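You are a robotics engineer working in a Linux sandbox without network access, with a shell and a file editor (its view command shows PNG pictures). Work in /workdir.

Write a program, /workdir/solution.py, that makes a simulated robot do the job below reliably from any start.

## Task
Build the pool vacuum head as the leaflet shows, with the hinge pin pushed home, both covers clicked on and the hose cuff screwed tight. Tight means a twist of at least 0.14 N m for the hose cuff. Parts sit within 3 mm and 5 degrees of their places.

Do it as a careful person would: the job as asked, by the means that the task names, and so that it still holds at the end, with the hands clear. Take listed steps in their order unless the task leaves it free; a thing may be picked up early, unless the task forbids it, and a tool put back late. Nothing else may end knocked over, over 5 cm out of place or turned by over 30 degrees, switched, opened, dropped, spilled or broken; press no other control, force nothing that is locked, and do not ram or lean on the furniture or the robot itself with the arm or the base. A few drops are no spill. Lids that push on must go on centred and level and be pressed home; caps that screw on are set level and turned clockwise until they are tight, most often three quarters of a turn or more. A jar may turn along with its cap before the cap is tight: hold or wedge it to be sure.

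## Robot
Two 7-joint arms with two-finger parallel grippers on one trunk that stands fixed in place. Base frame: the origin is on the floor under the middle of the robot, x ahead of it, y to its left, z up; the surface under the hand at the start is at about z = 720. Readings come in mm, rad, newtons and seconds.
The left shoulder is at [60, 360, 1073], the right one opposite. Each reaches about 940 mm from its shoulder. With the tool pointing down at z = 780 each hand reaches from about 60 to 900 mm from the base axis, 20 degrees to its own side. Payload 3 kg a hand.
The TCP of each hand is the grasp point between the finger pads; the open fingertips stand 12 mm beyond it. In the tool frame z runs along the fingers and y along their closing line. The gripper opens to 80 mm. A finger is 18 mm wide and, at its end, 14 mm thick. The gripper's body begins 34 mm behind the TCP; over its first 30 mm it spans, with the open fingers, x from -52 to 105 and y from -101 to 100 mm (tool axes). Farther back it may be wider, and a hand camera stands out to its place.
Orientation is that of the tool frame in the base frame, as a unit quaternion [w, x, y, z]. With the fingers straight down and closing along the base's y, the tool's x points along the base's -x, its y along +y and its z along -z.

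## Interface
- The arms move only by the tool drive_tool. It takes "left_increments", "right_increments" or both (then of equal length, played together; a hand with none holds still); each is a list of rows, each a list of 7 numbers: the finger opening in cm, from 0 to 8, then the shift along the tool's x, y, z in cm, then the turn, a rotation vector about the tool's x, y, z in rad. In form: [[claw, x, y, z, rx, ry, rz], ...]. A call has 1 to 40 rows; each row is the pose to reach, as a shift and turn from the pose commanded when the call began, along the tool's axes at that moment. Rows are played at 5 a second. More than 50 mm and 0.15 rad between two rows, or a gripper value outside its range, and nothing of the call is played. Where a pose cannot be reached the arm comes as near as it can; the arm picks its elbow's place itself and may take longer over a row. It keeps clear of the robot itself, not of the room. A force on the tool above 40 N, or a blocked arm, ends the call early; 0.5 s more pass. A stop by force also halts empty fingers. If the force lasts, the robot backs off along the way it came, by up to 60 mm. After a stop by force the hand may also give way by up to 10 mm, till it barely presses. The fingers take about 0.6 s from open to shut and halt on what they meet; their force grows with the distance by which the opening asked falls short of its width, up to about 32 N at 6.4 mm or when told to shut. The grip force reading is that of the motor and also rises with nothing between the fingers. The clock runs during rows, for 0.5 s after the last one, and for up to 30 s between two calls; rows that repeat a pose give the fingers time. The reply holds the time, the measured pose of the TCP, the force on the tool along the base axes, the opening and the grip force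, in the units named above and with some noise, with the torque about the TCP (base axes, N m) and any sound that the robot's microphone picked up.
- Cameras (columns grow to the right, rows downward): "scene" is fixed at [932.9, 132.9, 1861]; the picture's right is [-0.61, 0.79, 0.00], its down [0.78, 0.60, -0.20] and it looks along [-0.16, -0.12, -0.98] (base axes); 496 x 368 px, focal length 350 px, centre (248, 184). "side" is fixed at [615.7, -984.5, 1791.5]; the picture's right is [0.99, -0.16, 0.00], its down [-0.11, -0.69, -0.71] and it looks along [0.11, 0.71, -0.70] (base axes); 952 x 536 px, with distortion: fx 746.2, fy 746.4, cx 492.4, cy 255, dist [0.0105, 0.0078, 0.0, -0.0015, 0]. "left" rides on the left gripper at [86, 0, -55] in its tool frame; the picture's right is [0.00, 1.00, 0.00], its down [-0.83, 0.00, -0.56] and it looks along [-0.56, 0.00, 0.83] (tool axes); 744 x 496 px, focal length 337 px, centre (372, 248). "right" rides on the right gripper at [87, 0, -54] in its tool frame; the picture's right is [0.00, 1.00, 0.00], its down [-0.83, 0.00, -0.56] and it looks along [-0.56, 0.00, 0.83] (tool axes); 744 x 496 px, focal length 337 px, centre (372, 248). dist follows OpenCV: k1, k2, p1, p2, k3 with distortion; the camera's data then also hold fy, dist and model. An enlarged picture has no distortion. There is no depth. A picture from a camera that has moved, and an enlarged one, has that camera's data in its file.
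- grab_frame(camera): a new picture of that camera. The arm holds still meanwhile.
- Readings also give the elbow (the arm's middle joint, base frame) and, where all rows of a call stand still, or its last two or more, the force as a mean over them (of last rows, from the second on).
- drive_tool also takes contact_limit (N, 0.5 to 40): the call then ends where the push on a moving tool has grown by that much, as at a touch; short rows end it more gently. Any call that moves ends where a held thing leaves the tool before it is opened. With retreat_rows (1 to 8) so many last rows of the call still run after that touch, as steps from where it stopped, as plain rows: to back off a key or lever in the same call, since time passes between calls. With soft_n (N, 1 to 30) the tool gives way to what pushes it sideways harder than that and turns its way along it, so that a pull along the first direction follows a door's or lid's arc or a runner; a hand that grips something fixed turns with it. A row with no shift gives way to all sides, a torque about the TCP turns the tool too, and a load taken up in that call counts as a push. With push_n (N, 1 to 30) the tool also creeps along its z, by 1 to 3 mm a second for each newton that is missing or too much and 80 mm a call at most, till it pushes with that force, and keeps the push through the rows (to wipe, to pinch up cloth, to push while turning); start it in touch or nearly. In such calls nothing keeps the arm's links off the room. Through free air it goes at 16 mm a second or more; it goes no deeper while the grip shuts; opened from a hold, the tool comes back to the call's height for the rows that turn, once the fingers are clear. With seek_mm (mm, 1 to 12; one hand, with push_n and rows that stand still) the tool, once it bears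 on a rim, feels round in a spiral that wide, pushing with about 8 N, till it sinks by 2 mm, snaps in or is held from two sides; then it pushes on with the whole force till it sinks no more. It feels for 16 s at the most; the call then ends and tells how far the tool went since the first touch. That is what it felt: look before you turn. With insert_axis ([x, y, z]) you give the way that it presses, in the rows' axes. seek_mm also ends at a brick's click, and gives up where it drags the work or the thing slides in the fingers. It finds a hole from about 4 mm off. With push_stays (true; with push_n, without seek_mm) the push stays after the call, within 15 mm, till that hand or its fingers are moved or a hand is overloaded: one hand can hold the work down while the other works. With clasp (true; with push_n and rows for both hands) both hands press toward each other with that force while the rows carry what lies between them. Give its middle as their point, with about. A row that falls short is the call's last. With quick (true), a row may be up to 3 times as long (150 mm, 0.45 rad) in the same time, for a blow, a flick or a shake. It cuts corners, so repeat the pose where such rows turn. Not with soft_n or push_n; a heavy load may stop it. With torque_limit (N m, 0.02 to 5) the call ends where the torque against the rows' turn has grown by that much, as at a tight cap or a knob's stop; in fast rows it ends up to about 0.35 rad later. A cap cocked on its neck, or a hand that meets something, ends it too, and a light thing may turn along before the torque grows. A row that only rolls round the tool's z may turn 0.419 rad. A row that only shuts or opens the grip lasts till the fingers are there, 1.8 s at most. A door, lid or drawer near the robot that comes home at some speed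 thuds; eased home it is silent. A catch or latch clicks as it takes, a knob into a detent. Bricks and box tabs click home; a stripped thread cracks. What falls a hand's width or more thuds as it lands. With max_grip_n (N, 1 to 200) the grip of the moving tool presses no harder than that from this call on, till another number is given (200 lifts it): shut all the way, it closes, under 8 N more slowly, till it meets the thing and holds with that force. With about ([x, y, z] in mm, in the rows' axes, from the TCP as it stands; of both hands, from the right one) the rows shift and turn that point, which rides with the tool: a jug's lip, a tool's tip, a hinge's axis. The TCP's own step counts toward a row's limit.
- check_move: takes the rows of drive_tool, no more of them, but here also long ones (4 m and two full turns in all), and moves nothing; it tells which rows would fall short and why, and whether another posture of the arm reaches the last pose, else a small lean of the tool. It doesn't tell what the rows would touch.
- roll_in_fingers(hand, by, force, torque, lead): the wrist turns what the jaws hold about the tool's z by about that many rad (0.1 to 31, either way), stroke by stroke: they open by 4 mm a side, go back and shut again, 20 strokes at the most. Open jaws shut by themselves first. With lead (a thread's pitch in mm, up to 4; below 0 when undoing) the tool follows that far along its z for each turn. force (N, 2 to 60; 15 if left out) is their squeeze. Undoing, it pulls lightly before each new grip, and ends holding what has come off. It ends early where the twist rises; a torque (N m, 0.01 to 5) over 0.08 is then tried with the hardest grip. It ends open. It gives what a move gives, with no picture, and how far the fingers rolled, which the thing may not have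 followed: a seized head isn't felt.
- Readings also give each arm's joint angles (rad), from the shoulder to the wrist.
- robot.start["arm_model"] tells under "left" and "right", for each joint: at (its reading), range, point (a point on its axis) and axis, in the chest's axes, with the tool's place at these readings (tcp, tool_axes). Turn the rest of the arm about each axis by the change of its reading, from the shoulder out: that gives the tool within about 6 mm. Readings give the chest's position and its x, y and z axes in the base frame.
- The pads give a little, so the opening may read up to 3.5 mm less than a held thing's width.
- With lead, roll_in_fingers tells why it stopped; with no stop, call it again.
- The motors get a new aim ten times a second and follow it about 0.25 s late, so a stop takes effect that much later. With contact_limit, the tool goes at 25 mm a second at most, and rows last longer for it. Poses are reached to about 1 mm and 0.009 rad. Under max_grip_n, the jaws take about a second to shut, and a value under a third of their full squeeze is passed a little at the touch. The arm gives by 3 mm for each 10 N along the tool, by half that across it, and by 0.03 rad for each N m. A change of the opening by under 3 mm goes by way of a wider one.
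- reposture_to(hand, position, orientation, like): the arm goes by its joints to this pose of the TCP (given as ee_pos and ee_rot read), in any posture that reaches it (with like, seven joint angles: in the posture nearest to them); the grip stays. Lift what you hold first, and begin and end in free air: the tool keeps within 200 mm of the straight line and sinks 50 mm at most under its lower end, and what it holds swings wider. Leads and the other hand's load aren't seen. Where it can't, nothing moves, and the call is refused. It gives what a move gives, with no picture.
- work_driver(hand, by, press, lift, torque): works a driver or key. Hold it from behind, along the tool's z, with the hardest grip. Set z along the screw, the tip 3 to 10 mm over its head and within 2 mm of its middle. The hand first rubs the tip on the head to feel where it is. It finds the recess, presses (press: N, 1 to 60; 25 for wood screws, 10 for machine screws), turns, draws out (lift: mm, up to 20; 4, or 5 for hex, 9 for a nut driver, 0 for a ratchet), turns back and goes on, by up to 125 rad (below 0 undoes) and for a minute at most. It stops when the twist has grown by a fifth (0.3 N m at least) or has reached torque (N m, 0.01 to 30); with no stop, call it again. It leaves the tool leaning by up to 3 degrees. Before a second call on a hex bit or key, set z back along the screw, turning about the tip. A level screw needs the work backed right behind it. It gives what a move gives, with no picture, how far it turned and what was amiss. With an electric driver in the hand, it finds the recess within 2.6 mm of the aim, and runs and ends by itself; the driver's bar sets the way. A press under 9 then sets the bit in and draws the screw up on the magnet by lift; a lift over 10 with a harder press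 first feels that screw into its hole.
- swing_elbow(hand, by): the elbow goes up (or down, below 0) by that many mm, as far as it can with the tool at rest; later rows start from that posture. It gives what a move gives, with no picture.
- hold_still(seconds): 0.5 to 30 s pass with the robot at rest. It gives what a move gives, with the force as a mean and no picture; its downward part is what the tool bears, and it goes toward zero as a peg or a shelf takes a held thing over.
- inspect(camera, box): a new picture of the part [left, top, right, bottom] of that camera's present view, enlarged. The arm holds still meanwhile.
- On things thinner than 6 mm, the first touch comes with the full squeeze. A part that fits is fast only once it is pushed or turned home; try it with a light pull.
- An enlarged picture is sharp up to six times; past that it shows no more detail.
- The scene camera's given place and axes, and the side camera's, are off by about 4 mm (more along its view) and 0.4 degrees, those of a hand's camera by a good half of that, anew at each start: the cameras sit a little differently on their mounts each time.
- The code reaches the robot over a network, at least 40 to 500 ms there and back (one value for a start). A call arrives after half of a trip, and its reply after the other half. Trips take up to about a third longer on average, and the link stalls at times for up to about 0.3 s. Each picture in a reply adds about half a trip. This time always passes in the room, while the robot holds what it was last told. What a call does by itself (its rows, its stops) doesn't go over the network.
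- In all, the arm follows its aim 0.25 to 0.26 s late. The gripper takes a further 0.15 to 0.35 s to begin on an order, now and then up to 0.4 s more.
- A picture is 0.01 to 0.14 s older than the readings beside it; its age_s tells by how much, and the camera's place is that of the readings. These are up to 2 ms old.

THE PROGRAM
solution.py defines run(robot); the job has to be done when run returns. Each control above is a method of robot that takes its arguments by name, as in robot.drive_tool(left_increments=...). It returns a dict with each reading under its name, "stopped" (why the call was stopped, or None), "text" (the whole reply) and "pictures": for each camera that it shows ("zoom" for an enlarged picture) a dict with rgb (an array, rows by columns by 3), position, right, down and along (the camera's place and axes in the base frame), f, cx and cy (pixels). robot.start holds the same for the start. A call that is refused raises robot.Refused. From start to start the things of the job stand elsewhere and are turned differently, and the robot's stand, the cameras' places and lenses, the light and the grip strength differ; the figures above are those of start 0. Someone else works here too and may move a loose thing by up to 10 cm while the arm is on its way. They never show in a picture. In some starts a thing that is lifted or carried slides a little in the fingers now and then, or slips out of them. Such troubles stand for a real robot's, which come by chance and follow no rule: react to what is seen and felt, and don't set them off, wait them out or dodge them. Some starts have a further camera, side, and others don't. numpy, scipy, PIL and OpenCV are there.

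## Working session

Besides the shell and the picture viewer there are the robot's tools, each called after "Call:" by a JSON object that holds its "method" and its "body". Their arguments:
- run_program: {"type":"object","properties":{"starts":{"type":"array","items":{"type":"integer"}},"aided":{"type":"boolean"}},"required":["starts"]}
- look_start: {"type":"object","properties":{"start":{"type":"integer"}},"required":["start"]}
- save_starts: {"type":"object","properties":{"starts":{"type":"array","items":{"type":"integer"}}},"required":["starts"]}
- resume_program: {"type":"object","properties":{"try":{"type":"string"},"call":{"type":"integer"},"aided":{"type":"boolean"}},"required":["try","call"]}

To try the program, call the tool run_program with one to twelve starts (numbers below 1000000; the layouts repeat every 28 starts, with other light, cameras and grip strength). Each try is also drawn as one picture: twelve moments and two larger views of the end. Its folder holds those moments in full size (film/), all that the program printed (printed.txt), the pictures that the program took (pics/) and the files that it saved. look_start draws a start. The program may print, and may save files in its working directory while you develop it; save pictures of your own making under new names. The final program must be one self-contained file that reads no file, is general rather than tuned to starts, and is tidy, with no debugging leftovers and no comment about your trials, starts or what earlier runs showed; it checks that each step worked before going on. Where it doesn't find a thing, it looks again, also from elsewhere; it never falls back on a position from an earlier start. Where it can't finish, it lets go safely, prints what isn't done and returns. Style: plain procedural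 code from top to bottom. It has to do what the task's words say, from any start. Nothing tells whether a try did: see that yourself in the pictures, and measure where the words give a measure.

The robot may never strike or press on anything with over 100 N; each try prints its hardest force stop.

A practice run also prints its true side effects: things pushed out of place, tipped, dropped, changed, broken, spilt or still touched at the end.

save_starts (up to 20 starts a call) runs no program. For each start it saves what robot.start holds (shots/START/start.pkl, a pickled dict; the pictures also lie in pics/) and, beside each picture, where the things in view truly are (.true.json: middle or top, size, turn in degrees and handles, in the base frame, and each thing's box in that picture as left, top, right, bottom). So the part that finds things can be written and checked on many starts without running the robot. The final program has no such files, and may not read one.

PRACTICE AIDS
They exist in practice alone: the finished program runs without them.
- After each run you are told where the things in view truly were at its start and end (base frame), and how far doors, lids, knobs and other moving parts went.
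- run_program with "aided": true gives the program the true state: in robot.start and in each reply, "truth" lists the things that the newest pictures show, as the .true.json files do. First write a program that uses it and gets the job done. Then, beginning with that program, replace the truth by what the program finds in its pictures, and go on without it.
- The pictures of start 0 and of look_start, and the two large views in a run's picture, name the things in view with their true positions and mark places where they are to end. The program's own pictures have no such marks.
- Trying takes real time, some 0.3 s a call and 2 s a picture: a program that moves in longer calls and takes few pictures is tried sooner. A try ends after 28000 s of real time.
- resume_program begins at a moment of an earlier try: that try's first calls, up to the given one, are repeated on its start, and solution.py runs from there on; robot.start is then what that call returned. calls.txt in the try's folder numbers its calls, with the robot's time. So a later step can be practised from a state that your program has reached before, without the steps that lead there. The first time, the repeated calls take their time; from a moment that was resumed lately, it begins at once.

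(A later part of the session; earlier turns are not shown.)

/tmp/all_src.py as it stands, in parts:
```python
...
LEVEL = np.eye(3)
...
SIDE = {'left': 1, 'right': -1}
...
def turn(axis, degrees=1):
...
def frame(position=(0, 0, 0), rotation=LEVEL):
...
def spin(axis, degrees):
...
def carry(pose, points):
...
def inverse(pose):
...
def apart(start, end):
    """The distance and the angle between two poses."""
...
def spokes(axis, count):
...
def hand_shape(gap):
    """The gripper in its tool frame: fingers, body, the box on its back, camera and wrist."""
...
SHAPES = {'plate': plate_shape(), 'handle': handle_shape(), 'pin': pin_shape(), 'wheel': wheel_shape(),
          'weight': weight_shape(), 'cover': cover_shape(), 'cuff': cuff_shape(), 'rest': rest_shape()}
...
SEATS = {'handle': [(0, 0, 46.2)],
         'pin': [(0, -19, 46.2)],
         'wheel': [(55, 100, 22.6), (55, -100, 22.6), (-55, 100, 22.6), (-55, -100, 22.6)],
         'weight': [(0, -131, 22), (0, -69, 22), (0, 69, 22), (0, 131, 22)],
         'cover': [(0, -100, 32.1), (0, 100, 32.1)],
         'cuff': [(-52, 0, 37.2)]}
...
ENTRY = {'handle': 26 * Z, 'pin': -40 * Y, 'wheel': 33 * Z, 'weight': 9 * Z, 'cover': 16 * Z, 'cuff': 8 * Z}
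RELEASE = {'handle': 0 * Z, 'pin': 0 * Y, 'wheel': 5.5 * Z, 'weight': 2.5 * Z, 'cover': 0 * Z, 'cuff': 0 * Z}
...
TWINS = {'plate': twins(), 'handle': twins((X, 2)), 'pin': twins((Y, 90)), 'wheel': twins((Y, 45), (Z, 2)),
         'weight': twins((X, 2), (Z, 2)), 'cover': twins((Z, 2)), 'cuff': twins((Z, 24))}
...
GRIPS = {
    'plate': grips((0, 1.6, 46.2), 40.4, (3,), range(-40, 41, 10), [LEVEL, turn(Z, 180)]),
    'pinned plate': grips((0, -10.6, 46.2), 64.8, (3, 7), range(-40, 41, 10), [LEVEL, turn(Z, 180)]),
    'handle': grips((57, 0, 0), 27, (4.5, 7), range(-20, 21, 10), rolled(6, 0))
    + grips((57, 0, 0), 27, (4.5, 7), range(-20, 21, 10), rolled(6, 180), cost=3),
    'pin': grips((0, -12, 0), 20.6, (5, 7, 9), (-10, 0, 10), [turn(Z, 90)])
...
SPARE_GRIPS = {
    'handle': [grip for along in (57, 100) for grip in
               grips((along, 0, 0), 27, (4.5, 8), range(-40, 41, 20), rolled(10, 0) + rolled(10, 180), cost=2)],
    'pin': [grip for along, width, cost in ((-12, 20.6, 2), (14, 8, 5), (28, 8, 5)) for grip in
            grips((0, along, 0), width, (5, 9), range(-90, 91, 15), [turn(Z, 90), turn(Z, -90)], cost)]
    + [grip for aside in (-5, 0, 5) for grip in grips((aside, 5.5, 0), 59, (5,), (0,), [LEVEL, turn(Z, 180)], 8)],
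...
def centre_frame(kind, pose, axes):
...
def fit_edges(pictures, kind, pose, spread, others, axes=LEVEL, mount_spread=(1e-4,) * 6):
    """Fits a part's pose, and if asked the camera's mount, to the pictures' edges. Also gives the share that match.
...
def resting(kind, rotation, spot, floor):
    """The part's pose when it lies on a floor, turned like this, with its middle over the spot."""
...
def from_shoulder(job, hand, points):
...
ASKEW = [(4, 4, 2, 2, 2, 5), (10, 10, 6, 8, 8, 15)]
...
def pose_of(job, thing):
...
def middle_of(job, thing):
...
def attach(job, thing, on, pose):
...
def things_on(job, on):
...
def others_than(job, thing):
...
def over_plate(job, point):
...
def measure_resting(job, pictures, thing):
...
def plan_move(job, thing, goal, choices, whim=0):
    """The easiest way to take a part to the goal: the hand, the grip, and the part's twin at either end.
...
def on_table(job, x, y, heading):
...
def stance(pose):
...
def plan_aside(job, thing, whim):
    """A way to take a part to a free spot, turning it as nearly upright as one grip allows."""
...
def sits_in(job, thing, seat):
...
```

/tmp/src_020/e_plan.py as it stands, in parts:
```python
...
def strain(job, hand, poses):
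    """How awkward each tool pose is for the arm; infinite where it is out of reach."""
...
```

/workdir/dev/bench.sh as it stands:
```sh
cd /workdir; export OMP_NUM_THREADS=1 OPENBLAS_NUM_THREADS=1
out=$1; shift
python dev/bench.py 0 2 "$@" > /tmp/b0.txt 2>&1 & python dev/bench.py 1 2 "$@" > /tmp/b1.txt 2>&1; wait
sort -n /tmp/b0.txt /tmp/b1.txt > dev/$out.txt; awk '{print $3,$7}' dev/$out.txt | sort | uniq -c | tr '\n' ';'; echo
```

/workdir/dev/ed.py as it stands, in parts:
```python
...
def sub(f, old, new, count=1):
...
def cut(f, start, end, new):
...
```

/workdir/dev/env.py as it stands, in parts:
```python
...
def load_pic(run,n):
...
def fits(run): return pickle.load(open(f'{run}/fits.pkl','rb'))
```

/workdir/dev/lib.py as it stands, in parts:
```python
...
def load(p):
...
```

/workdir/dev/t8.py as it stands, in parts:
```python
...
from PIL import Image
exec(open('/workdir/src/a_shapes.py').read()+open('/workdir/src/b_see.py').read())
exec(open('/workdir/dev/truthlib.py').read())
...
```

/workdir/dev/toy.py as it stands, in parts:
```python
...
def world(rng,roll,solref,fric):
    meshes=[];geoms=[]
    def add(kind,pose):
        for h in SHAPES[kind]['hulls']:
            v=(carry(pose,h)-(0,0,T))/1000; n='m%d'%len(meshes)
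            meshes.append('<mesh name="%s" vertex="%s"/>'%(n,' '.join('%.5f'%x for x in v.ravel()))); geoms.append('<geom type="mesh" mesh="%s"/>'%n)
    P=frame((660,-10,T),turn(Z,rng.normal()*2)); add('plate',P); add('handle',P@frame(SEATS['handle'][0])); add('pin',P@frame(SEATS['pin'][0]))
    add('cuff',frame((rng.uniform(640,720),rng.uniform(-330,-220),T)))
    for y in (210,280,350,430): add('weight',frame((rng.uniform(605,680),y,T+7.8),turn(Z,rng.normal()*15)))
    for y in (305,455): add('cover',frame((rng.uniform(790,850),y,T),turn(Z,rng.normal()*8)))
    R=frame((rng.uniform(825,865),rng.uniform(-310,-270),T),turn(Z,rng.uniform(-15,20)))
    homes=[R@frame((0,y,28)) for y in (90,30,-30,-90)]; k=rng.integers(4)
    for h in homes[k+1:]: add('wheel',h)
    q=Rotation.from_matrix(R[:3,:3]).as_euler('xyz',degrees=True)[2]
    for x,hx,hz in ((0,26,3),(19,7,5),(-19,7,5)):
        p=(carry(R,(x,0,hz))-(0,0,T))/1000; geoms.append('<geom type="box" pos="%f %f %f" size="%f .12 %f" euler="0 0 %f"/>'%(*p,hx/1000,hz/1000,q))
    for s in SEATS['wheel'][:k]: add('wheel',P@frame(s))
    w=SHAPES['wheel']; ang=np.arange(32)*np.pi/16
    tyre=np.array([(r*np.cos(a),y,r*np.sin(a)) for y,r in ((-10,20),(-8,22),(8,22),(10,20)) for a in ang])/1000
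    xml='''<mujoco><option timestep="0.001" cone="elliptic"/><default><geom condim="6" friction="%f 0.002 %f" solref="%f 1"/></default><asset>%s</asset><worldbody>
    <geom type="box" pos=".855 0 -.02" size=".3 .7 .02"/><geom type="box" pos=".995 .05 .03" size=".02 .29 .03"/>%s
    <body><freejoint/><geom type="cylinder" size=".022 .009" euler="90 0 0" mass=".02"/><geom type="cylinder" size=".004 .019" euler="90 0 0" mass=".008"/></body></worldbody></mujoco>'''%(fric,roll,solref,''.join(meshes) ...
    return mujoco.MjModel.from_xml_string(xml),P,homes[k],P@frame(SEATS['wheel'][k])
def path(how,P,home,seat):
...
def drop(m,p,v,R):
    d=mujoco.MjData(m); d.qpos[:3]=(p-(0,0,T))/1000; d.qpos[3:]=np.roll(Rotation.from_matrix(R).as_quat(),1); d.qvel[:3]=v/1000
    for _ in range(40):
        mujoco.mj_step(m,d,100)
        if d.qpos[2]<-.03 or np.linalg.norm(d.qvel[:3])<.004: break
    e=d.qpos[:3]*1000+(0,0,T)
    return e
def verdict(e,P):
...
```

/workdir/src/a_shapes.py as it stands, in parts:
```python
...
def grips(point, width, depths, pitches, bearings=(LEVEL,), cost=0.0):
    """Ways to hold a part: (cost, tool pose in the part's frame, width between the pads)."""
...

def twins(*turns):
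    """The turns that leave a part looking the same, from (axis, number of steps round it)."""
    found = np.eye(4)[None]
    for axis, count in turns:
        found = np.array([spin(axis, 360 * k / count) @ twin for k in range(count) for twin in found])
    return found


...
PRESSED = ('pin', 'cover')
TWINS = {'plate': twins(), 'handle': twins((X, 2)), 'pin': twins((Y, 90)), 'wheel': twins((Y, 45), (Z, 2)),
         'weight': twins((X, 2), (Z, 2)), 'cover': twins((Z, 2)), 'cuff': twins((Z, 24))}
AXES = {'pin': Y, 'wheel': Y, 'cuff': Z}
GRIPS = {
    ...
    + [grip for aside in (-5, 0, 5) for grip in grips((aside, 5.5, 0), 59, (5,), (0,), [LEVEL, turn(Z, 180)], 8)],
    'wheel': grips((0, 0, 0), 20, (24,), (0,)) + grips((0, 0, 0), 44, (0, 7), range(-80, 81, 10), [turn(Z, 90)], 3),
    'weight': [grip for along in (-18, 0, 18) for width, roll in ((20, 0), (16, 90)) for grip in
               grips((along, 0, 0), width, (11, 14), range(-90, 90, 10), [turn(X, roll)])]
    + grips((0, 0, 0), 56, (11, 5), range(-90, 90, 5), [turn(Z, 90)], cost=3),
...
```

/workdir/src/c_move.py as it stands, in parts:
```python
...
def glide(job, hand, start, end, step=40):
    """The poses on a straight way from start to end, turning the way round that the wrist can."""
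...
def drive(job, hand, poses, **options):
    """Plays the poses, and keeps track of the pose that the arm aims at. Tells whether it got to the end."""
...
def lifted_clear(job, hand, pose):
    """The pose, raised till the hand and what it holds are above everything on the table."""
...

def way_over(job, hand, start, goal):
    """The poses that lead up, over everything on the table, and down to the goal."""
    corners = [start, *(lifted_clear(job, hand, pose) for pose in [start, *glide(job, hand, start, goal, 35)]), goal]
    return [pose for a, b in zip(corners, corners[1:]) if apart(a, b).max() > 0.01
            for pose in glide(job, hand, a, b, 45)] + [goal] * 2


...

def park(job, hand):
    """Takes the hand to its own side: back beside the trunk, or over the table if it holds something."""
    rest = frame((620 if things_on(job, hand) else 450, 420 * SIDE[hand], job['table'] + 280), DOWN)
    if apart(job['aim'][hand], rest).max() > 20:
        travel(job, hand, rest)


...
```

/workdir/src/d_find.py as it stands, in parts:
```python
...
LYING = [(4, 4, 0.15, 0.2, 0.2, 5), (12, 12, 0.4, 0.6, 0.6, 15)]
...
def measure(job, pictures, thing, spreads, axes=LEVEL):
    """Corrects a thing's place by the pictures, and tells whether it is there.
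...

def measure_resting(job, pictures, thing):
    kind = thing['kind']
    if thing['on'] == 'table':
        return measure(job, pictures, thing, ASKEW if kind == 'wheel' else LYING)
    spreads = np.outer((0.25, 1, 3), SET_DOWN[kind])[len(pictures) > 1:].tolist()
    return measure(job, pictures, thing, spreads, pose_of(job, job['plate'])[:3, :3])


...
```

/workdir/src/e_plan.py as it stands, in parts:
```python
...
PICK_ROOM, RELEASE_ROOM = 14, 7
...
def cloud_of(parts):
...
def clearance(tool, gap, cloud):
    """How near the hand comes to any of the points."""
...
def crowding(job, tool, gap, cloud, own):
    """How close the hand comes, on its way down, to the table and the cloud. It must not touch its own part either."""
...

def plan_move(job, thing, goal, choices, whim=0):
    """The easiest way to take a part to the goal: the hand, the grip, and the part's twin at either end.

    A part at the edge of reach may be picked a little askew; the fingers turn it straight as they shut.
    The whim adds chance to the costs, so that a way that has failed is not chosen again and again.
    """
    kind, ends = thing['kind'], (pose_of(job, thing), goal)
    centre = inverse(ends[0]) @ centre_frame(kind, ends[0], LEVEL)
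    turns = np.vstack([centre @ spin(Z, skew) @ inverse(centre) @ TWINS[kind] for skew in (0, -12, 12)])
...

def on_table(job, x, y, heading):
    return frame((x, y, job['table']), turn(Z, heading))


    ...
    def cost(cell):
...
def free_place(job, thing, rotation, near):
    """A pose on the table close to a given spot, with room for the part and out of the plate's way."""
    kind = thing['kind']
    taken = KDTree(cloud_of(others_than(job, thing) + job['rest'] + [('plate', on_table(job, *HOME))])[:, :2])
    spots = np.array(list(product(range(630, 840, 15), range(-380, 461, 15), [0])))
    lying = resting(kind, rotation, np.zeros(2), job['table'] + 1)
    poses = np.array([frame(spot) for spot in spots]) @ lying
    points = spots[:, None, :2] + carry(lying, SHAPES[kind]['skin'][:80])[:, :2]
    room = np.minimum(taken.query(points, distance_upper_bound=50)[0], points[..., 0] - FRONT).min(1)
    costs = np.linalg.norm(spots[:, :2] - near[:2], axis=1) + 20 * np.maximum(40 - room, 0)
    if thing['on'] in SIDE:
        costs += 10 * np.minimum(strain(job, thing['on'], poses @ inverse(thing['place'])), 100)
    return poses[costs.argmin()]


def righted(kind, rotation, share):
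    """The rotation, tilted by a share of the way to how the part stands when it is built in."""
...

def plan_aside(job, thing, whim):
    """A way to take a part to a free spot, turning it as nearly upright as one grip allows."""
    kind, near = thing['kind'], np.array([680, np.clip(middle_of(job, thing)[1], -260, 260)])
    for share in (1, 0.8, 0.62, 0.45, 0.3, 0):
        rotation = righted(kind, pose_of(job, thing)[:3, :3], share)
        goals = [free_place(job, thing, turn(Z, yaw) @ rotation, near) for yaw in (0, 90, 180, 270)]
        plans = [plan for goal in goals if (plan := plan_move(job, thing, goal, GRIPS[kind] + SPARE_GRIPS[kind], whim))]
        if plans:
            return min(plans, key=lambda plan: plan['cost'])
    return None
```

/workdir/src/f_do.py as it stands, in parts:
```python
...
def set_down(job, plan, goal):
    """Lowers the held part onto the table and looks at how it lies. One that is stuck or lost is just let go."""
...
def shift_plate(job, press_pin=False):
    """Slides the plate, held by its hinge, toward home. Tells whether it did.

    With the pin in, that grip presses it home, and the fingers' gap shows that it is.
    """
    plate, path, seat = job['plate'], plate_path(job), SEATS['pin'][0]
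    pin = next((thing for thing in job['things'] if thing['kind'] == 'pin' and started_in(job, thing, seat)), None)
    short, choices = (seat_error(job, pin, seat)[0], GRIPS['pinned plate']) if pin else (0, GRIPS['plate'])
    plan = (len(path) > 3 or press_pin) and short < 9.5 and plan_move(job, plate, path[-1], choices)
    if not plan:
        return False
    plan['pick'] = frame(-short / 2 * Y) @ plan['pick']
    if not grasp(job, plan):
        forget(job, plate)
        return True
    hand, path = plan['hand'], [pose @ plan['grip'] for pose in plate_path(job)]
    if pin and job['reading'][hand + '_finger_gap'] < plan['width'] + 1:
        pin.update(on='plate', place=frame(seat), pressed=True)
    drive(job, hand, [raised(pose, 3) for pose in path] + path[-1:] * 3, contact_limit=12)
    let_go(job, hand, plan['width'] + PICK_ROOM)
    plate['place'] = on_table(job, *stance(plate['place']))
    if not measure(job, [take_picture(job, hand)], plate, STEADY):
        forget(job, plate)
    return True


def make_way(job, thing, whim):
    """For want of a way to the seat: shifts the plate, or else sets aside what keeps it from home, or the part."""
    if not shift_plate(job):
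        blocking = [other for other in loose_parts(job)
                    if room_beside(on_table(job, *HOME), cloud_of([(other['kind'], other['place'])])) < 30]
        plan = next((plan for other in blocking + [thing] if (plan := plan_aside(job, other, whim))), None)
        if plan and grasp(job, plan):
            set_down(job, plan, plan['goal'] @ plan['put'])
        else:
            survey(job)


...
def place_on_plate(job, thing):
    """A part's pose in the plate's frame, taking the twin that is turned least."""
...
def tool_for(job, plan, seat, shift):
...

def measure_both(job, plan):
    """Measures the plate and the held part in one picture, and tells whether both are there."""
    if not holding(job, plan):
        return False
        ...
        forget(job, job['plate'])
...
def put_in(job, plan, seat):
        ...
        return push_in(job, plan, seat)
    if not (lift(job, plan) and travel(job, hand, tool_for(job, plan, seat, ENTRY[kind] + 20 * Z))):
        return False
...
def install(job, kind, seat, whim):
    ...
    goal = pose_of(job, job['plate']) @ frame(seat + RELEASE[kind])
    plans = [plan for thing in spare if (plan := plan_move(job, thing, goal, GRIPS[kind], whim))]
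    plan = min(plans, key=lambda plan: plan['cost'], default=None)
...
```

View /workdir/m0.png

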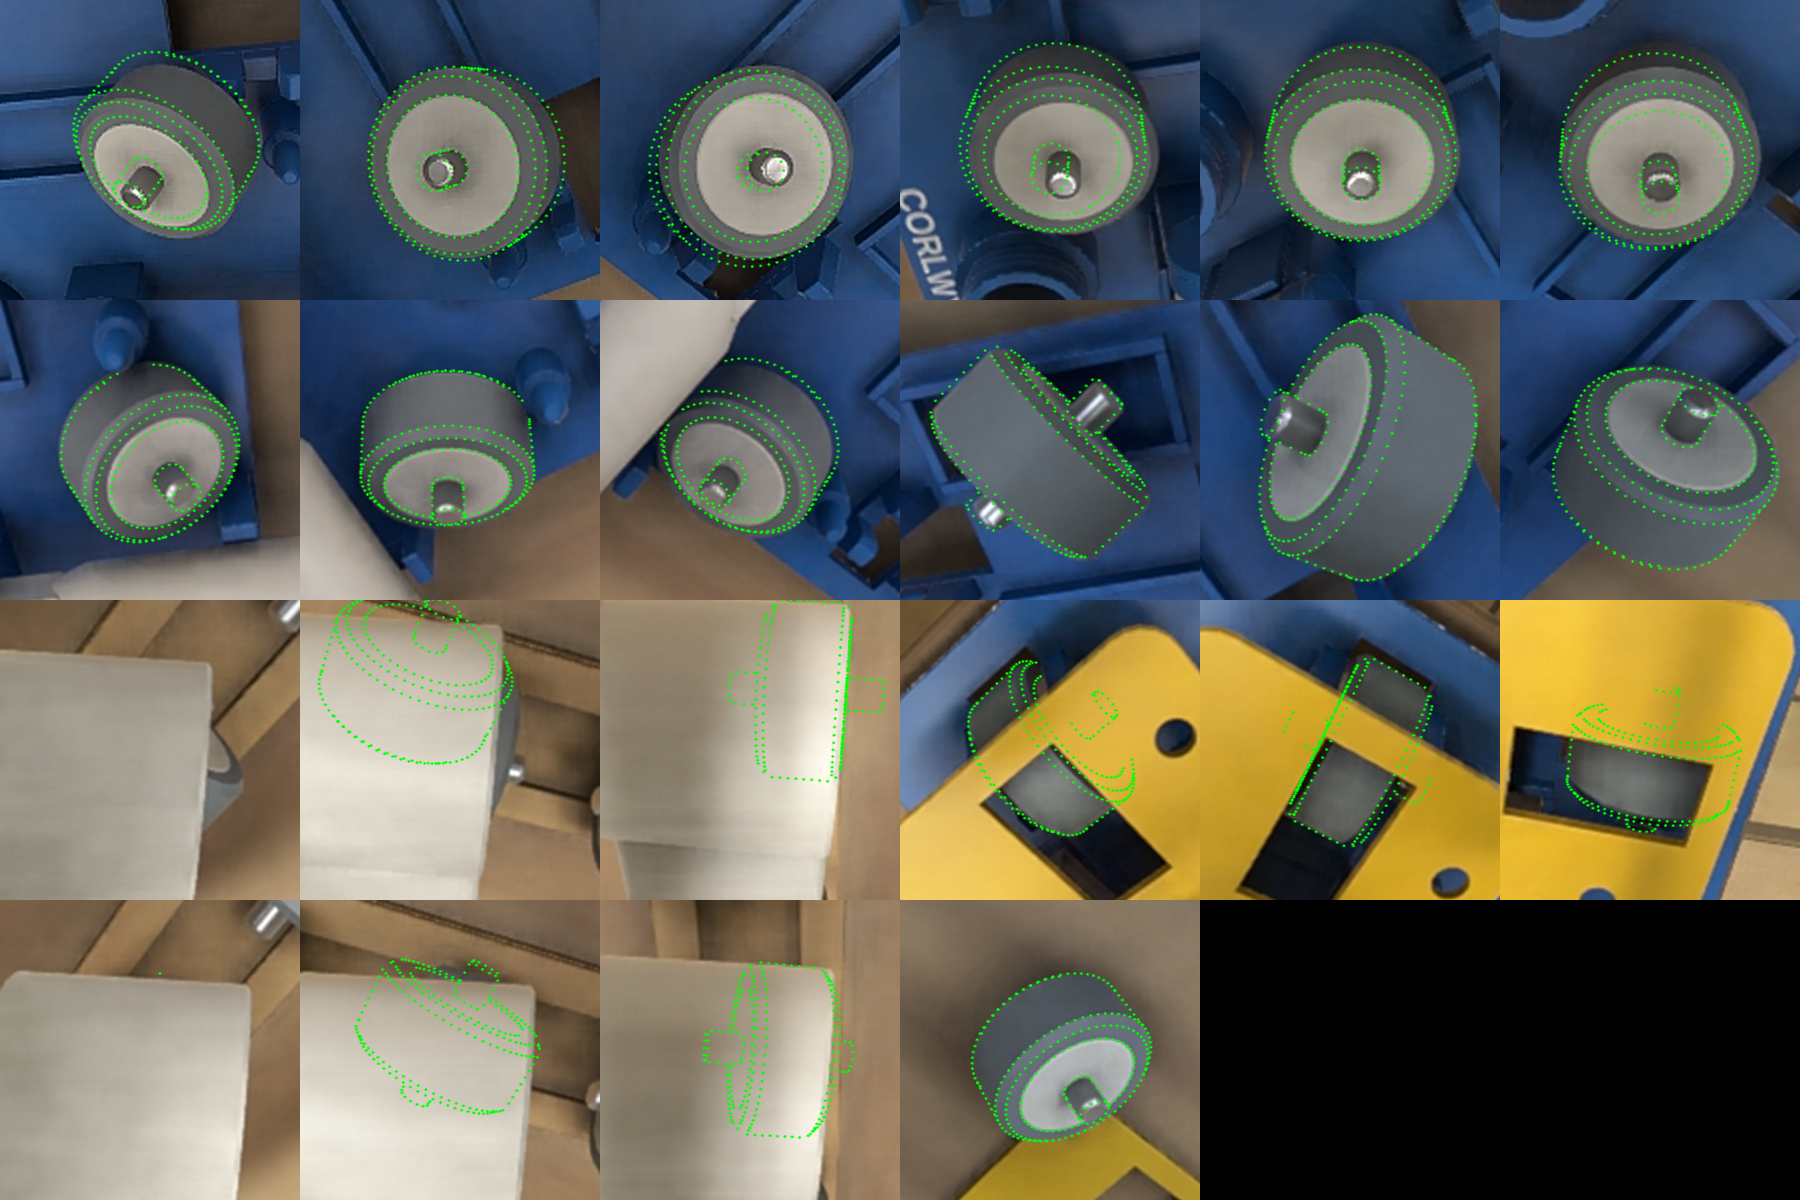

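```bash
cd /workdir; python - <<'E'
s=open('dev/toy.py').read()
s=s.replace("    def add(kind,pose):\n","    PARTS.clear()\n    def add(kind,pose):\n        PARTS.append((kind,pose))\n").replace("T=720\n","T=720; PARTS=[]; LAST={}\n")
s=s.replace("    e=d.qpos[:3]*1000+(0,0,T)\n","    e=d.qpos[:3]*1000+(0,0,T); LAST['pose']=frame(e,Rotation.from_quat(np.roll(d.qpos[3:],-1)).as_matrix())\n")
s=s.replace("k=rng.integers(4)\n","k=rng.integers(4); LAST['homes']=homes; LAST['k']=k\n")
open('dev/toy.py','w').write(s)
open('dev/toy_poses.py','w').write('''__name__='x'
exec(open('/workdir/dev/toy.py').read())
rng=np.random.default_rng(5); out=[]
for w in range(60):
    m,P,home,seat=world(rng,0.0006,0.005,0.8); pa=path('mid',P,home,seat)
    for _ in range(3):
        p,s,R=pa[rng.integers(len(pa))]; e=drop(m,p+s*rng.random(),s*5,turn(rng.normal(size=3),2)@R); v=verdict(e,P)
        if v not in ('gone','far'): out.append(dict(parts=list(PARTS),pose=LAST['pose'],verdict=v,homes=LAST['homes'],k=LAST['k']))
pickle.dump(out,open('/workdir/dev/toy_poses.pkl','wb')); print(len(out))
''')
open('dev/toy_plan.py','w').write('''# toy_plan.py PART PARTS [ids]: can a fallen wheel be planned back into its seat?
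exec(open('/workdir/dev/env.py').read())
cases=pickle.load(open('/workdir/dev/toy_poses.pkl','rb')); base=pickle.load(open('/workdir/runs/033_start3/p042.pkl','rb'))['job']
def make_job(c):
    job=dict(base,table=720.,things=[],chance=np.random.default_rng(0)); job['plate']={'kind':'plate','on':'table','place':c['parts'][0][1]}; job['things'].append(job['plate'])
    for kind,pose in c['parts'][1:]+[('wheel',c['pose'])]:
        t={'kind':kind,'pressed':True}; attach(job,t,'plate' if over_plate(job,carry(pose,SHAPES[kind]['middle'])) else 'table',pose); job['things'].append(t)
    job['rest']=[('rest',on_table(job,*stance(h))) for h in c['homes']]
    return job,job['things'][-1]
def tilt(p): return np.degrees(np.arcsin(min(1,abs(p[2,1]))))
def settle(job,pose):
    a=pose[:3,1]*np.sign(pose[2,1]+1e-9); t=0 if tilt(pose)<19 else 63
    return resting('wheel',turn(Z,np.degrees(np.arctan2(a[1],a[0]))-90)@turn(X,t),pose[:3,3],job['table'])
if __name__=='__main__':
  ids=list(map(int,sys.argv[3:])) or range(len(cases))
  for i in list(ids)[int(sys.argv[1])::int(sys.argv[2])]:
    c=cases[i]; job,w=make_job(c); seat=SEATS['wheel'][c['k']]; steps=[]; t0=time.time(); res='LOOP'
    for n in range(5):
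        if any(sits_in(job,w,s) for s in SEATS['wheel']): res='seated'; break
        if plan_move(job,w,pose_of(job,job['plate'])@frame(seat+RELEASE['wheel']),GRIPS['wheel'],3*n): res='ok%d'%n; break
        p=plan_aside(job,w,3*n)
        if not p: res='NOPLAN%d'%n; break
        g=p['goal']@p['put']; steps.append('%s w%d c%d (%d,%d) t%d'%(p['hand'][0],p['width'],p['cost'],*g[:2,3],tilt(g))); attach(job,w,'table',settle(job,g))
    print(i,c['verdict'],res,c['pose'][:3,3].round().astype(int),'t%d'%tilt(c['pose']),'|'.join(steps),'%.0fs'%(time.time()-t0),flush=True)
''')
open('dev/toy_plan.sh','w').write('''cd /workdir; export OMP_NUM_THREADS=1 OPENBLAS_NUM_THREADS=1
out=$1; shift
python dev/toy_plan.py 0 2 "$@" > /tmp/b0.txt 2>&1 & python dev/toy_plan.py 1 2 "$@" > /tmp/b1.txt 2>&1; wait
sort -n /tmp/b0.txt /tmp/b1.txt > dev/$out.txt; awk '{print $2,$3}' dev/$out.txt | sort | uniq -c | tr -s ' \\n' ' '; echo
''')
E
python dev/toy_poses.py; python - <<'E'
import pickle,glob,re,numpy as np
sp=[]
for run in sorted(glob.glob('/workdir/runs/033_*')):
    tr=[]
    for f in sorted(glob.glob(run+'/p*.pkl')):
        d=pickle.load(open(f,'rb')); tr.append((d['job']['reading']['time_s'],[np.array(t['centre']) for t in d['truth'] or [] if 'wheel' in t['name'] and t['name'].startswith('vac') and 736<t['centre'][2]<740.5]))
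    tracks=[]
    for t,ws in tr:
        for w in ws:
            for k in tracks:
                if t-k[-1][0]<45 and np.linalg.norm(w-k[-1][1])<3+1.2*(t-k[-1][0]): k.append((t,w)); break
            else: tracks.append([(t,w)])
    for k in tracks:
        if k[-1][0]-k[0][0]>20: sp.append(np.linalg.norm(k[-1][1]-k[0][1])/(k[-1][0]-k[0][0]))
print(np.round(sorted(sp),2))
E
time timeout 500 sh dev/toy_plan.sh tp0 $(seq 0 79); grep -E 'LOOP|NOPLAN' dev/tp0.txt | cut -c1-130
```

```text
173
[0.   0.   0.   0.06 0.09 0.1  0.14 0.16 0.17 0.21 0.29 0.39 0.41 0.42
 0.43 0.43 0.43 0.43 0.44 0.44 0.44 0.44 0.69]
 2 plate NOPLAN0 3 plate ok0 12 plate ok1 6 plate seated 1 tilted NOPLAN0 22 tilted ok1 1 tilted ok2 32 upright ok0 1 upright ok1 
10 plate NOPLAN0 [711 -55 753] t60  57s
24 tilted NOPLAN0 [ 675 -185  739] t60  42s
63 plate NOPLAN0 [ 663 -117  755] t48  39s
real	2m36.241s
user	4m20.664s
sys	0m1.398s
```

```bash
cd /workdir; cat dev/ed.py; cp -r src /tmp/src_034; python - <<'E'
exec(open('/workdir/dev/ed.py').read())
s=open('/workdir/src/e_plan.py').read()
a=s.index('def plan_move('); b=s.index('def on_table(')
s=s[:a]+'''def strains(job, tools):
    """How awkward each tool pose is for either arm; infinite where the hand would be in the table."""
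    lowest = tools[..., 2, 3] + (tools[..., 2, :3] @ hand_shape(0)['corners'].T).min(-1)
    return np.where(lowest < job['table'] + 1.5, np.inf, [strain(job, hand, tools) for hand in SIDE])


def plan_move(job, thing, goals, choices, whim=0):
    """The easiest way to take a part to one of the (cost, pose) goals: hand, grip, and the part's twin at either end.

    A part at the edge of reach may be picked a little askew; the fingers turn it straight as they shut.
    The whim adds chance to the costs, so that a way that has failed is not chosen again and again.
    """
    kind, start = thing['kind'], pose_of(job, thing)
    centre = centre_frame(kind, start, LEVEL)
    ends = [(10 * bool(skew), centre @ spin(Z, skew) @ inverse(centre) @ start) for skew in (0, -12, 12)], goals
    holds = TWINS[kind] @ np.array([tool for _, tool, _ in choices])[:, None]
    cloud = cloud_of(job['rest'] + [(other['kind'], pose_of(job, other)) for other in job['things']
                                    if other is not thing and other['on'] != kind])
    riders = [(other['kind'], other['place']) for other in things_on(job, kind) if other['kind'] != 'pin']
    own = cloud_of([(kind, np.eye(4))] + riders)
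    costs = [np.concatenate([cost + strains(job, pose @ holds) for cost, pose in end], 2) for end in ends]
    fixed = [cost if clearance(tool, width + RELEASE_ROOM, own) > 1 else np.inf for cost, tool, width in choices]
    fixed, checked = fixed + job['chance'].uniform(0, whim, (2, len(choices))), set()
    totals = fixed + sum(cost.min(2) for cost in costs)
    while totals.min() < np.inf and len(checked) < 5000:
        arm, grip = np.unravel_index(totals.argmin(), totals.shape)
        (_, tool, width), ways = choices[grip], [cost[arm, grip].argmin() for cost in costs]
        poses = [end[way // len(TWINS[kind])][1] @ TWINS[kind][way % len(TWINS[kind])] for end, way in zip(ends, ways)]
        end = next((end for end in (0, 1) if (end, grip, ways[end]) not in checked), None)
        if end is None:
            return {'hand': list(SIDE)[arm], 'thing': thing, 'grip': tool, 'width': width, 'cost': totals[arm, grip],
                    'pick': inverse(start) @ poses[0], 'goal': poses[1]}
        checked.add((end, grip, ways[end]))
        costs[end][:, grip, ways[end]] += crowding(job, poses[end] @ tool, width + (PICK_ROOM, RELEASE_ROOM)[end],
                                                   cloud, carry((start, poses[1])[end], own))
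        totals[:, grip] = fixed[:, grip] + sum(cost[:, grip].min(1) for cost in costs)
    return None


'''+s[b:]
a=s.index('def plan_aside(')
s=s[:a]+'''def plan_aside(job, thing, whim):
    """A way to take a part to a free spot at either end of the plate, turned as nearly upright as one grip allows."""
    kind, pose, goals = thing['kind'], pose_of(job, thing), []
    for share, heading, y in product((1, 0.8, 0.62, 0.45, 0.3, 0), (0, 90, 180, 270), (-260, 260)):
        goal = free_place(job, thing, turn(Z, heading) @ righted(kind, pose[:3, :3], share), np.array([680, y]))
        goals.append((80 * (1 - share) + apart(pose, goal)[0] / 50, goal))
    return plan_move(job, thing, goals, GRIPS[kind] + SPARE_GRIPS[kind], whim)
'''
open('/workdir/src/e_plan.py','w').write(s)
sub('e_plan.py','''    costs = np.linalg.norm(spots[:, :2] - near[:2], axis=1) + 20 * np.maximum(40 - room, 0)
''','''    reach = np.min([np.linalg.norm(from_shoulder(job, hand, spots)[:, :2], axis=1) for hand in SIDE], 0)
    costs = np.linalg.norm(spots[:, :2] - near[:2], axis=1) + 20 * np.maximum(40 - room, 0) + 5 * np.maximum(reach, 720)
''')
sub('f_do.py',"plan_move(job, plate, path[-1], choices)","plan_move(job, plate, [(0, path[-1])], choices)")
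sub('f_do.py',"set_down(job, plan, plan['goal'] @ plan['put'])","set_down(job, plan, plan['goal'])")
sub('f_do.py',"plan_move(job, thing, goal, GRIPS[kind], whim)","plan_move(job, thing, [(0, goal)], GRIPS[kind], whim)")
E
grep -n "'put'\]\|'goal'\]" src/*.py; cat dev/plan_all.py | head -40
```

```text
import re
def sub(f, old, new, count=1):
    s = open('/workdir/src/' + f).read()
    assert s.count(old) >= 1, (f, old)
    assert count != 1 or s.count(old) == 1, (f, old, s.count(old))
    open('/workdir/src/' + f, 'w').write(s.replace(old, new))
def cut(f, start, end, new):
    s = open('/workdir/src/' + f).read()
    i = s.index(start); j = s.index(end, i + 1) if end else len(s)
    open('/workdir/src/' + f, 'w').write(s[:i] + new + s[j:])
src/f_do.py:119:            set_down(job, plan, plan['goal'])
src/f_do.py:157:    return pose_of(job, job['plate']) @ frame(seat + shift) @ plan['put'] @ inverse(plan['thing']['place'])
exec(open('/workdir/dev/env.py').read())
# planner over the 28 true layouts
for s in (map(int,sys.argv[1:]) if sys.argv[1:] else range(28)):
    st=pickle.load(open(f'shots/{s}/start.pkl','rb')); job=begin(Fake(st)); t0=time.time()
    for k,T in start_truth(s):
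        th=job['plate'] if k=='plate' else {'kind':k}
        th.update(on='table',place=T); job['things'].append(th)
    if lacking(job): print(s,'lacking',lacking(job)); continue
    job['rest'] = [('rest', on_table(job, *stance(pose))) for kind, pose in others_than(job, None) if kind == 'wheel']
    out=[]
    def shift(key,force=False):
        path=plate_path(job); p=(len(path)>3 or force) and plan_move(job,job['plate'],path[-1],GRIPS[key])
        out.append('P%s%s'%(stance(path[-1]).round().astype(int).tolist(),p and '%s%.0f'%(p['hand'][0],p['cost'])))
        if p: job['plate']['place']=path[-1]
        return bool(p)
    shift('plate')
    for kind,seats in SEATS.items():
        out.append('|'+kind[:2])
        for seat in seats:
            for attempt in range(6):
                spare=[t for t in job['things'] if t['kind']==kind and t['on']=='table']
                goal=job['plate']['place']@frame(seat+RELEASE[kind])
                plans=[p for t in spare if (p:=plan_move(job,t,goal,GRIPS[kind]))]
                if plans: break
                if not shift('plate' if kind in('handle','pin') else 'pinned plate'):
                    blocking = [other for other in loose_parts(job) if room_beside(on_table(job, *HOME), carry(other['place'], SHAPES[other['kind']]['corners'])) < 30]
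                    p = next((p for other in blocking + spare[:1] if (p := plan_aside(job, other, 0))), None)
                    out.append('ASIDE:%s'%(p and p['thing']['kind']))
                    if not p: break
                    p['thing']['place']=p['goal']
            if not plans: out.append('NONE'); spare[0].update(on='plate',place=frame(seat)); continue
            p=min(plans,key=lambda p:p['cost']); p['thing'].update(on='plate',place=frame(seat)); out.append('%s%.0f'%(p['hand'][0],p['cost']))
        if kind=='pin': shift('pinned plate',True)
    print(s,' '.join(out),'%.0fs'%(time.time()-t0),flush=True)
```

```bash
cd /workdir; python - <<'E'
exec(open('/workdir/dev/ed.py').read())
sub('e_plan.py',"""'pick': inverse(start) @ poses[0], 'goal': poses[1]}""","""'pick': inverse(start) @ poses[0], 'put': twins[1], 'goal': poses[1]}""")
sub('e_plan.py',"""        poses = [end[way // len(TWINS[kind])][1] @ TWINS[kind][way % len(TWINS[kind])] for end, way in zip(ends, ways)]
""","""        twins = [TWINS[kind][way % len(TWINS[kind])] for way in ways]
        poses = [end[way // len(TWINS[kind])][1] @ twin for end, way, twin in zip(ends, ways, twins)]
""")
sub('a_shapes.py',"""    'wheel': grips((0, 0, 0), 20, (24,), (0,)) + grips((0, 0, 0), 44, (0, 7), range(-80, 81, 10), [turn(Z, 90)], 3),
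""","""    'wheel': grips((0, 0, 0), 20, (24,), (0,)) + grips((0, 0, 0), 44, (0, 7), range(-80, 81, 10), [turn(Z, 90)], 3)
    + grips((0, 16, 0), 8, (8.5, 11), (-105, -90, -75), [turn(Z, 90)], 8),
""")
sub('a_shapes.py',"def twins(*turns):","def symmetries(*turns):")
s=open('/workdir/src/a_shapes.py').read()
a=s.index("TWINS = {"); b=s.index("AXES = {")
s=s[:a]+"""TWINS = {'plate': symmetries(), 'handle': symmetries((X, 2)), 'pin': symmetries((Y, 90)),
         'wheel': symmetries((Y, 45), (Z, 2)), 'weight': symmetries((X, 2), (Z, 2)), 'cover': symmetries((Z, 2)),
         'cuff': symmetries((Z, 24))}
"""+s[b:]
open('/workdir/src/a_shapes.py','w').write(s)
for f,old,new in (('toy_plan.py',"plan_move(job,w,pose_of(job,job['plate'])@frame(seat+RELEASE['wheel']),","plan_move(job,w,[(0,pose_of(job,job['plate'])@frame(seat+RELEASE['wheel']))],"),('toy_plan.py',"p['goal']@p['put']","p['goal']"),('plan_all.py',"job['plate'],path[-1],","job['plate'],[(0,path[-1])],"),('plan_all.py',"job,t,goal,","job,t,[(0,goal)],")):
    s=open('/workdir/dev/'+f).read(); assert old in s; open('/workdir/dev/'+f,'w').write(s.replace(old,new))
E
time timeout 560 sh dev/toy_plan.sh tp1; grep -E 'LOOP|NOPLAN|ok2|w8' dev/tp1.txt | cut -c1-130; awk '{print $NF}' dev/tp1.txt | sort -n | tail -5 | tr '\n' ' '
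```

```text
 12 plate ok0 29 plate ok1 4 plate ok2 15 plate seated 35 tilted ok1 2 tilted ok2 73 upright ok0 3 upright ok1 
10 plate ok2 [711 -55 753] t60 r w8 c62 (720,-230) t33|r w44 c12 (720,-230) t0 16s
24 tilted ok2 [ 675 -185  739] t60 r w8 c51 (720,-230) t23|r w44 c11 (720,-230) t0 10s
62 tilted ok2 [ 700 -190  739] t60 r w8 c51 (660,-320) t23|r w44 c12 (675,-320) t0 10s
63 plate ok2 [ 663 -117  755] t48 r w8 c66 (675,-320) t26|r w44 c17 (675,-320) t0 14s
92 plate ok2 [691  22 753] t60 l w8 c54 (705,220) t23|l w44 c10 (705,220) t0 15s
148 plate ok2 [709 -70 753] t60 r w8 c53 (675,-230) t23|r w44 c12 (675,-230) t0 13s
10s 13s 14s 15s 16s 
real	4m1.970s
user	7m18.797s
sys	0m0.831s
```

```bash
cd /workdir; cat > dev/follow.py <<'E'
exec(open('/workdir/dev/env.py').read())
rng=np.random.default_rng(0); import collections; R=collections.defaultdict(list); n=0
for run in sorted(glob.glob('/workdir/runs/033_*')):
    F=[f for f in fits(run) if f['kind']=='wheel' and f['on']=='table' and f['ok'] and len(f['n'])==1 and abs(f['pose'][2,1])>.8 and len(f['spread'])==2][::2]
    for f in F[:3]:
        job,pic=load_pic(run,f['n'][0]); w=min([t for t in job['things'] if t['kind']=='wheel'],key=lambda t:np.linalg.norm(middle_of(job,t)-f['pose'][:3,3])); n+=1
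        for d in (10,20,30,45):
            a=rng.uniform(0,7); start=frame(f['pose'][:3,3]+d*np.array([np.cos(a),np.sin(a),0]),turn(Z,rng.normal()*d/3)@f['pose'][:3,:3]); w['place']=start
            good=lambda p: np.linalg.norm(p[:3,3]-f['pose'][:3,3])<3
            ok=measure_resting(job,[pic],w); R[d,'plain'].append('-' if not ok else '+' if good(w['place']) else 'W')
            fs=[fit_edges([pic],'wheel',frame(s)@start,ASKEW[1],others_than(job,w)) for s in 25*spokes(Z,8)]
            p,s=max(fs,key=lambda x:x[1]); R[d,'ring'].append('-' if s<.6 else '+' if good(p) else 'W')
for k,v in R.items(): print(k,''.join(v))
E
time python dev/follow.py
```

```text
(10, 'plain') ++++++++++++++++++
(10, 'ring') W+++++++++++++++++
(20, 'plain') W++W++W+W+-+++++++
(20, 'ring') ++++++++++++++++++
(30, 'plain') W++----++----+----
(30, 'ring') ++++++++++++++++++
(45, 'plain') ----------W--W----
(45, 'ring') -++++++++-++++++++
real	1m14.535s
user	2m24.202s
sys	0m0.527s
```

```bash
cd /workdir; python - <<'E'
exec(open('/workdir/dev/ed.py').read())
sub('d_find.py','''def measure_resting(job, pictures, thing):
    kind = thing['kind']
    if thing['on'] == 'table':
        return measure(job, pictures, thing, ASKEW if kind == 'wheel' else LYING)
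''','''def catch_up(job, pictures, wheel):
    """A wheel that lies on the end of its axle tends to creep. Looks round about for it, and tells whether it is there."""
    fits = [fit_edges(pictures, 'wheel', frame(shift) @ wheel['place'], ASKEW[1], others_than(job, wheel))
            for shift in (0 * X, *25 * spokes(Z, 8))]
    pose, share = max(fits, key=lambda fit: fit[1])
    if share > 0.55:
        wheel['place'] = pose
    return share > 0.55


def measure_resting(job, pictures, thing):
    kind = thing['kind']
    if thing['on'] == 'table' and kind == 'wheel':
        upright = abs(thing['place'][2, 1]) < 0.5
        return (upright or catch_up(job, pictures, thing)) and measure(job, pictures, thing, ASKEW)
    if thing['on'] == 'table':
        return measure(job, pictures, thing, LYING)
''')
cut('c_move.py','def way_over(','def park(','''def way_over(job, hand, stops):
    """The poses that lead up from the first stop, over everything on the table, and down to the last."""
    line = stops[:1] + [pose for a, b in zip(stops, stops[1:]) for pose in glide(job, hand, a, b, 35)]
    corners = [stops[0], *(lifted_clear(job, hand, pose) for pose in line), stops[-1]]
    return [pose for a, b in zip(corners, corners[1:]) if apart(a, b).max() > 0.01
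            for pose in glide(job, hand, a, b, 45)]


def travel(job, hand, *stops):
    return drive(job, hand, way_over(job, hand, [job['aim'][hand], *stops]) + [stops[-1]] * 2)


''')
sub('f_do.py','''def measure_both(job, plan):''','''def way_to_seat(job, plan, seat):
    """The stops on the way to over the seat. A wheel keeps over the plate's middle line, where it cannot fall far."""
    hand, thing = plan['hand'], plan['thing']
    above, y = ENTRY[thing['kind']] + 20 * Z, np.clip(place_on_plate(job, thing)[1, 3], -180, 180)
    ends = (y, seat[1] + np.clip(y - seat[1], -30, 30)) if thing['kind'] == 'wheel' else ()
    stops = [lifted_clear(job, hand, tool_for(job, plan, (0, end, seat[2]), above)) for end in ends]
    return [stop for stop in stops if strain(job, hand, stop) < np.inf] + [tool_for(job, plan, seat, above)]


def measure_both(job, plan):''')
sub('f_do.py',"travel(job, hand, tool_for(job, plan, seat, ENTRY[kind] + 20 * Z))","travel(job, hand, *way_to_seat(job, plan, seat))")
E
time timeout 570 sh dev/bench.sh bench5 $(python -c "
import pickle
C=pickle.load(open('dev/cases.pkl','rb')); print(*[i for i,c in enumerate(C) if c['kind']!='wheel' or not c['near'] or len(c['ns'])<3])"); awk '$7=="WRONG" || $7=="GOOD" && $11+$13<1.25 {print $1,$2,$3,$7,$9,$11,$13,$17}' dev/bench5.txt
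```

```text
     16 cover GOOD;      1 cover none;     23 cuff GOOD;      5 cuff miss;      7 cuff none;     18 handle GOOD;      1 handle WRONG;     14 pin GOOD;      1 pin WRONG;     12 weight GOOD;      3 weight WRONG;      6 weight miss;      2 weight none;     75 wheel GOOD;     12 wheel WRONG;     15 wheel none;
145 033_start10 wheel WRONG 390.3 0.54 0.29 1
163 033_start13 handle WRONG 4.4 0.80 0.94 1
168 033_start13 wheel WRONG 4.1 0.84 0.49 1
169 033_start13 wheel GOOD 2.4 0.84 0.39 1
170 033_start13 wheel GOOD 1.6 0.84 0.37 1
172 033_start13 wheel WRONG 10.6 0.74 0.39 1
173 033_start15 pin WRONG 30.7 0.52 0.93 1
176 033_start15 wheel WRONG 406.7 0.57 0.18 1
222 033_start5 wheel WRONG 3.9 0.86 0.19 1
228 033_start6 wheel WRONG 4.4 0.81 0.98 1
230 033_start6 wheel WRONG 6.4 0.86 0.68 1
231 033_start6 wheel WRONG 4.6 0.80 0.98 1
232 033_start6 wheel WRONG 4.7 0.74 0.98 3
234 033_start6 wheel WRONG 3.8 0.88 1.00 1
235 033_start6 wheel WRONG 3.7 0.90 1.00 1
239 033_start7 weight WRONG 31.0 0.80 0.97 1
245 033_start7 weight WRONG 30.0 0.83 0.96 1
248 033_start7 weight WRONG 30.6 0.78 0.96 1
261 033_start7 wheel WRONG 10.2 0.71 0.74 1
real	6m6.548s
user	11m52.829s
sys	0m2.973s
```

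```bash
cd /workdir; python - <<'E'
import pickle,numpy as np
C=pickle.load(open('dev/cases.pkl','rb'))
for i in (173,239,245,248,261,163,228,172): c=C[i]; print(i,c['kind'],c['spot'],c['truth'] and c['truth']['centre'],c['ns'])
print([tuple(c['spot'][:2].astype(int).tolist()) for c in C if len(c['ns'])==1][::3])
E
grep -n -B12 -A1 "find_tumbled True \[$(python -c "
import pickle
print(pickle.load(open('dev/cases.pkl','rb'))[239]['ns'][0])")\]" runs/033_start7/log.txt | sed 's/  */ /g' | cut -c1-170 | tail -9
```

```text
173 pin [ 616.5 -286.4  730.5] [617.0, -287.0, 730.0] [21]
239 weight [606.4 220.4 727.7] [608.0, 219.0, 728.0] [68]
245 weight [608.1 220.6 727.7] [608.0, 219.0, 728.0] [106]
248 weight [606.5 221.  727.7] [608.0, 219.0, 728.0] [139]
261 wheel [705.  204.9 743.7] [703.0, 207.0, 742.0] [265]
163 handle [ 722.  -211.9  734. ] [721.0, -213.0, 733.0] [17]
228 wheel [675.3 203.4 748.4] [675.0, 206.0, 742.0] [58]
172 wheel [809.9 -94.2 745.5] [815.0, -93.0, 738.0] [97]
[(947, -160), (931, 178), (825, -82), (769, -113), (901, -80), (925, 232), (738, -216), (872, -142), (824, -81), (809, -94), (937, 220), (764, -213), (690, 206), (691, 205), (810, -94), (818, -14), (810, 69), (809, 69), (737, -262), (721, 220), (816, 85), (724, -335), (706, -180), (606, 221), (739, -230), (674, -259), (674, -229), (642, 189), (614, -230), (774, -325), (705, 206), (876, -388)]
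304- c187 t362 r 13 [725.1, -336.9, 879.5] gap 40.3 F [0.1, 0.8, -0.2] Tz -0.01 
305- < find_tumbled True [65] 0.84/0.29/0.24/0.35/0.28/0.23/0.47/0.84/0.84*/0.29/0.35 [ 724. -334.5 720.5 0.4 0. -77.3] true_err [-0. 0.3 0.5] 23s
306- > find_tumbled weight [606.4 220.4 727.7]
307- c189 t371 r 17 [448.7, -419.4, 1000.4] gap 40.3 F [-0.4, -1.0, 0.7] Tz 0.0 
308- c190 t374 l 17 [606.7, 221.0, 848.4] gap 54.5 F [0.4, 0.3, 0.0] Tz 0.02 
309- c192 t378 l 13 [608.1, 219.9, 849.4] gap 54.5 F [0.2, 0.1, 0.1] Tz -0.02 
310- c194 t381 l 13 [607.3, 222.2, 849.8] gap 54.5 F [-0.6, 0.0, -0.5] Tz -0.01 
311: < find_tumbled True [68] 0.47/0.49/0.51/0.53/0.52/0.70/0.59/0.48/0.51/0.43/0.43/0.57/0.59 [ 603.7 222.7 733.2 -3.3 -100.9 -147.3] true_err [-4.3 3.7 5.2] 19s
312- > find_tumbled wheel [607. -14. 759.9]
```

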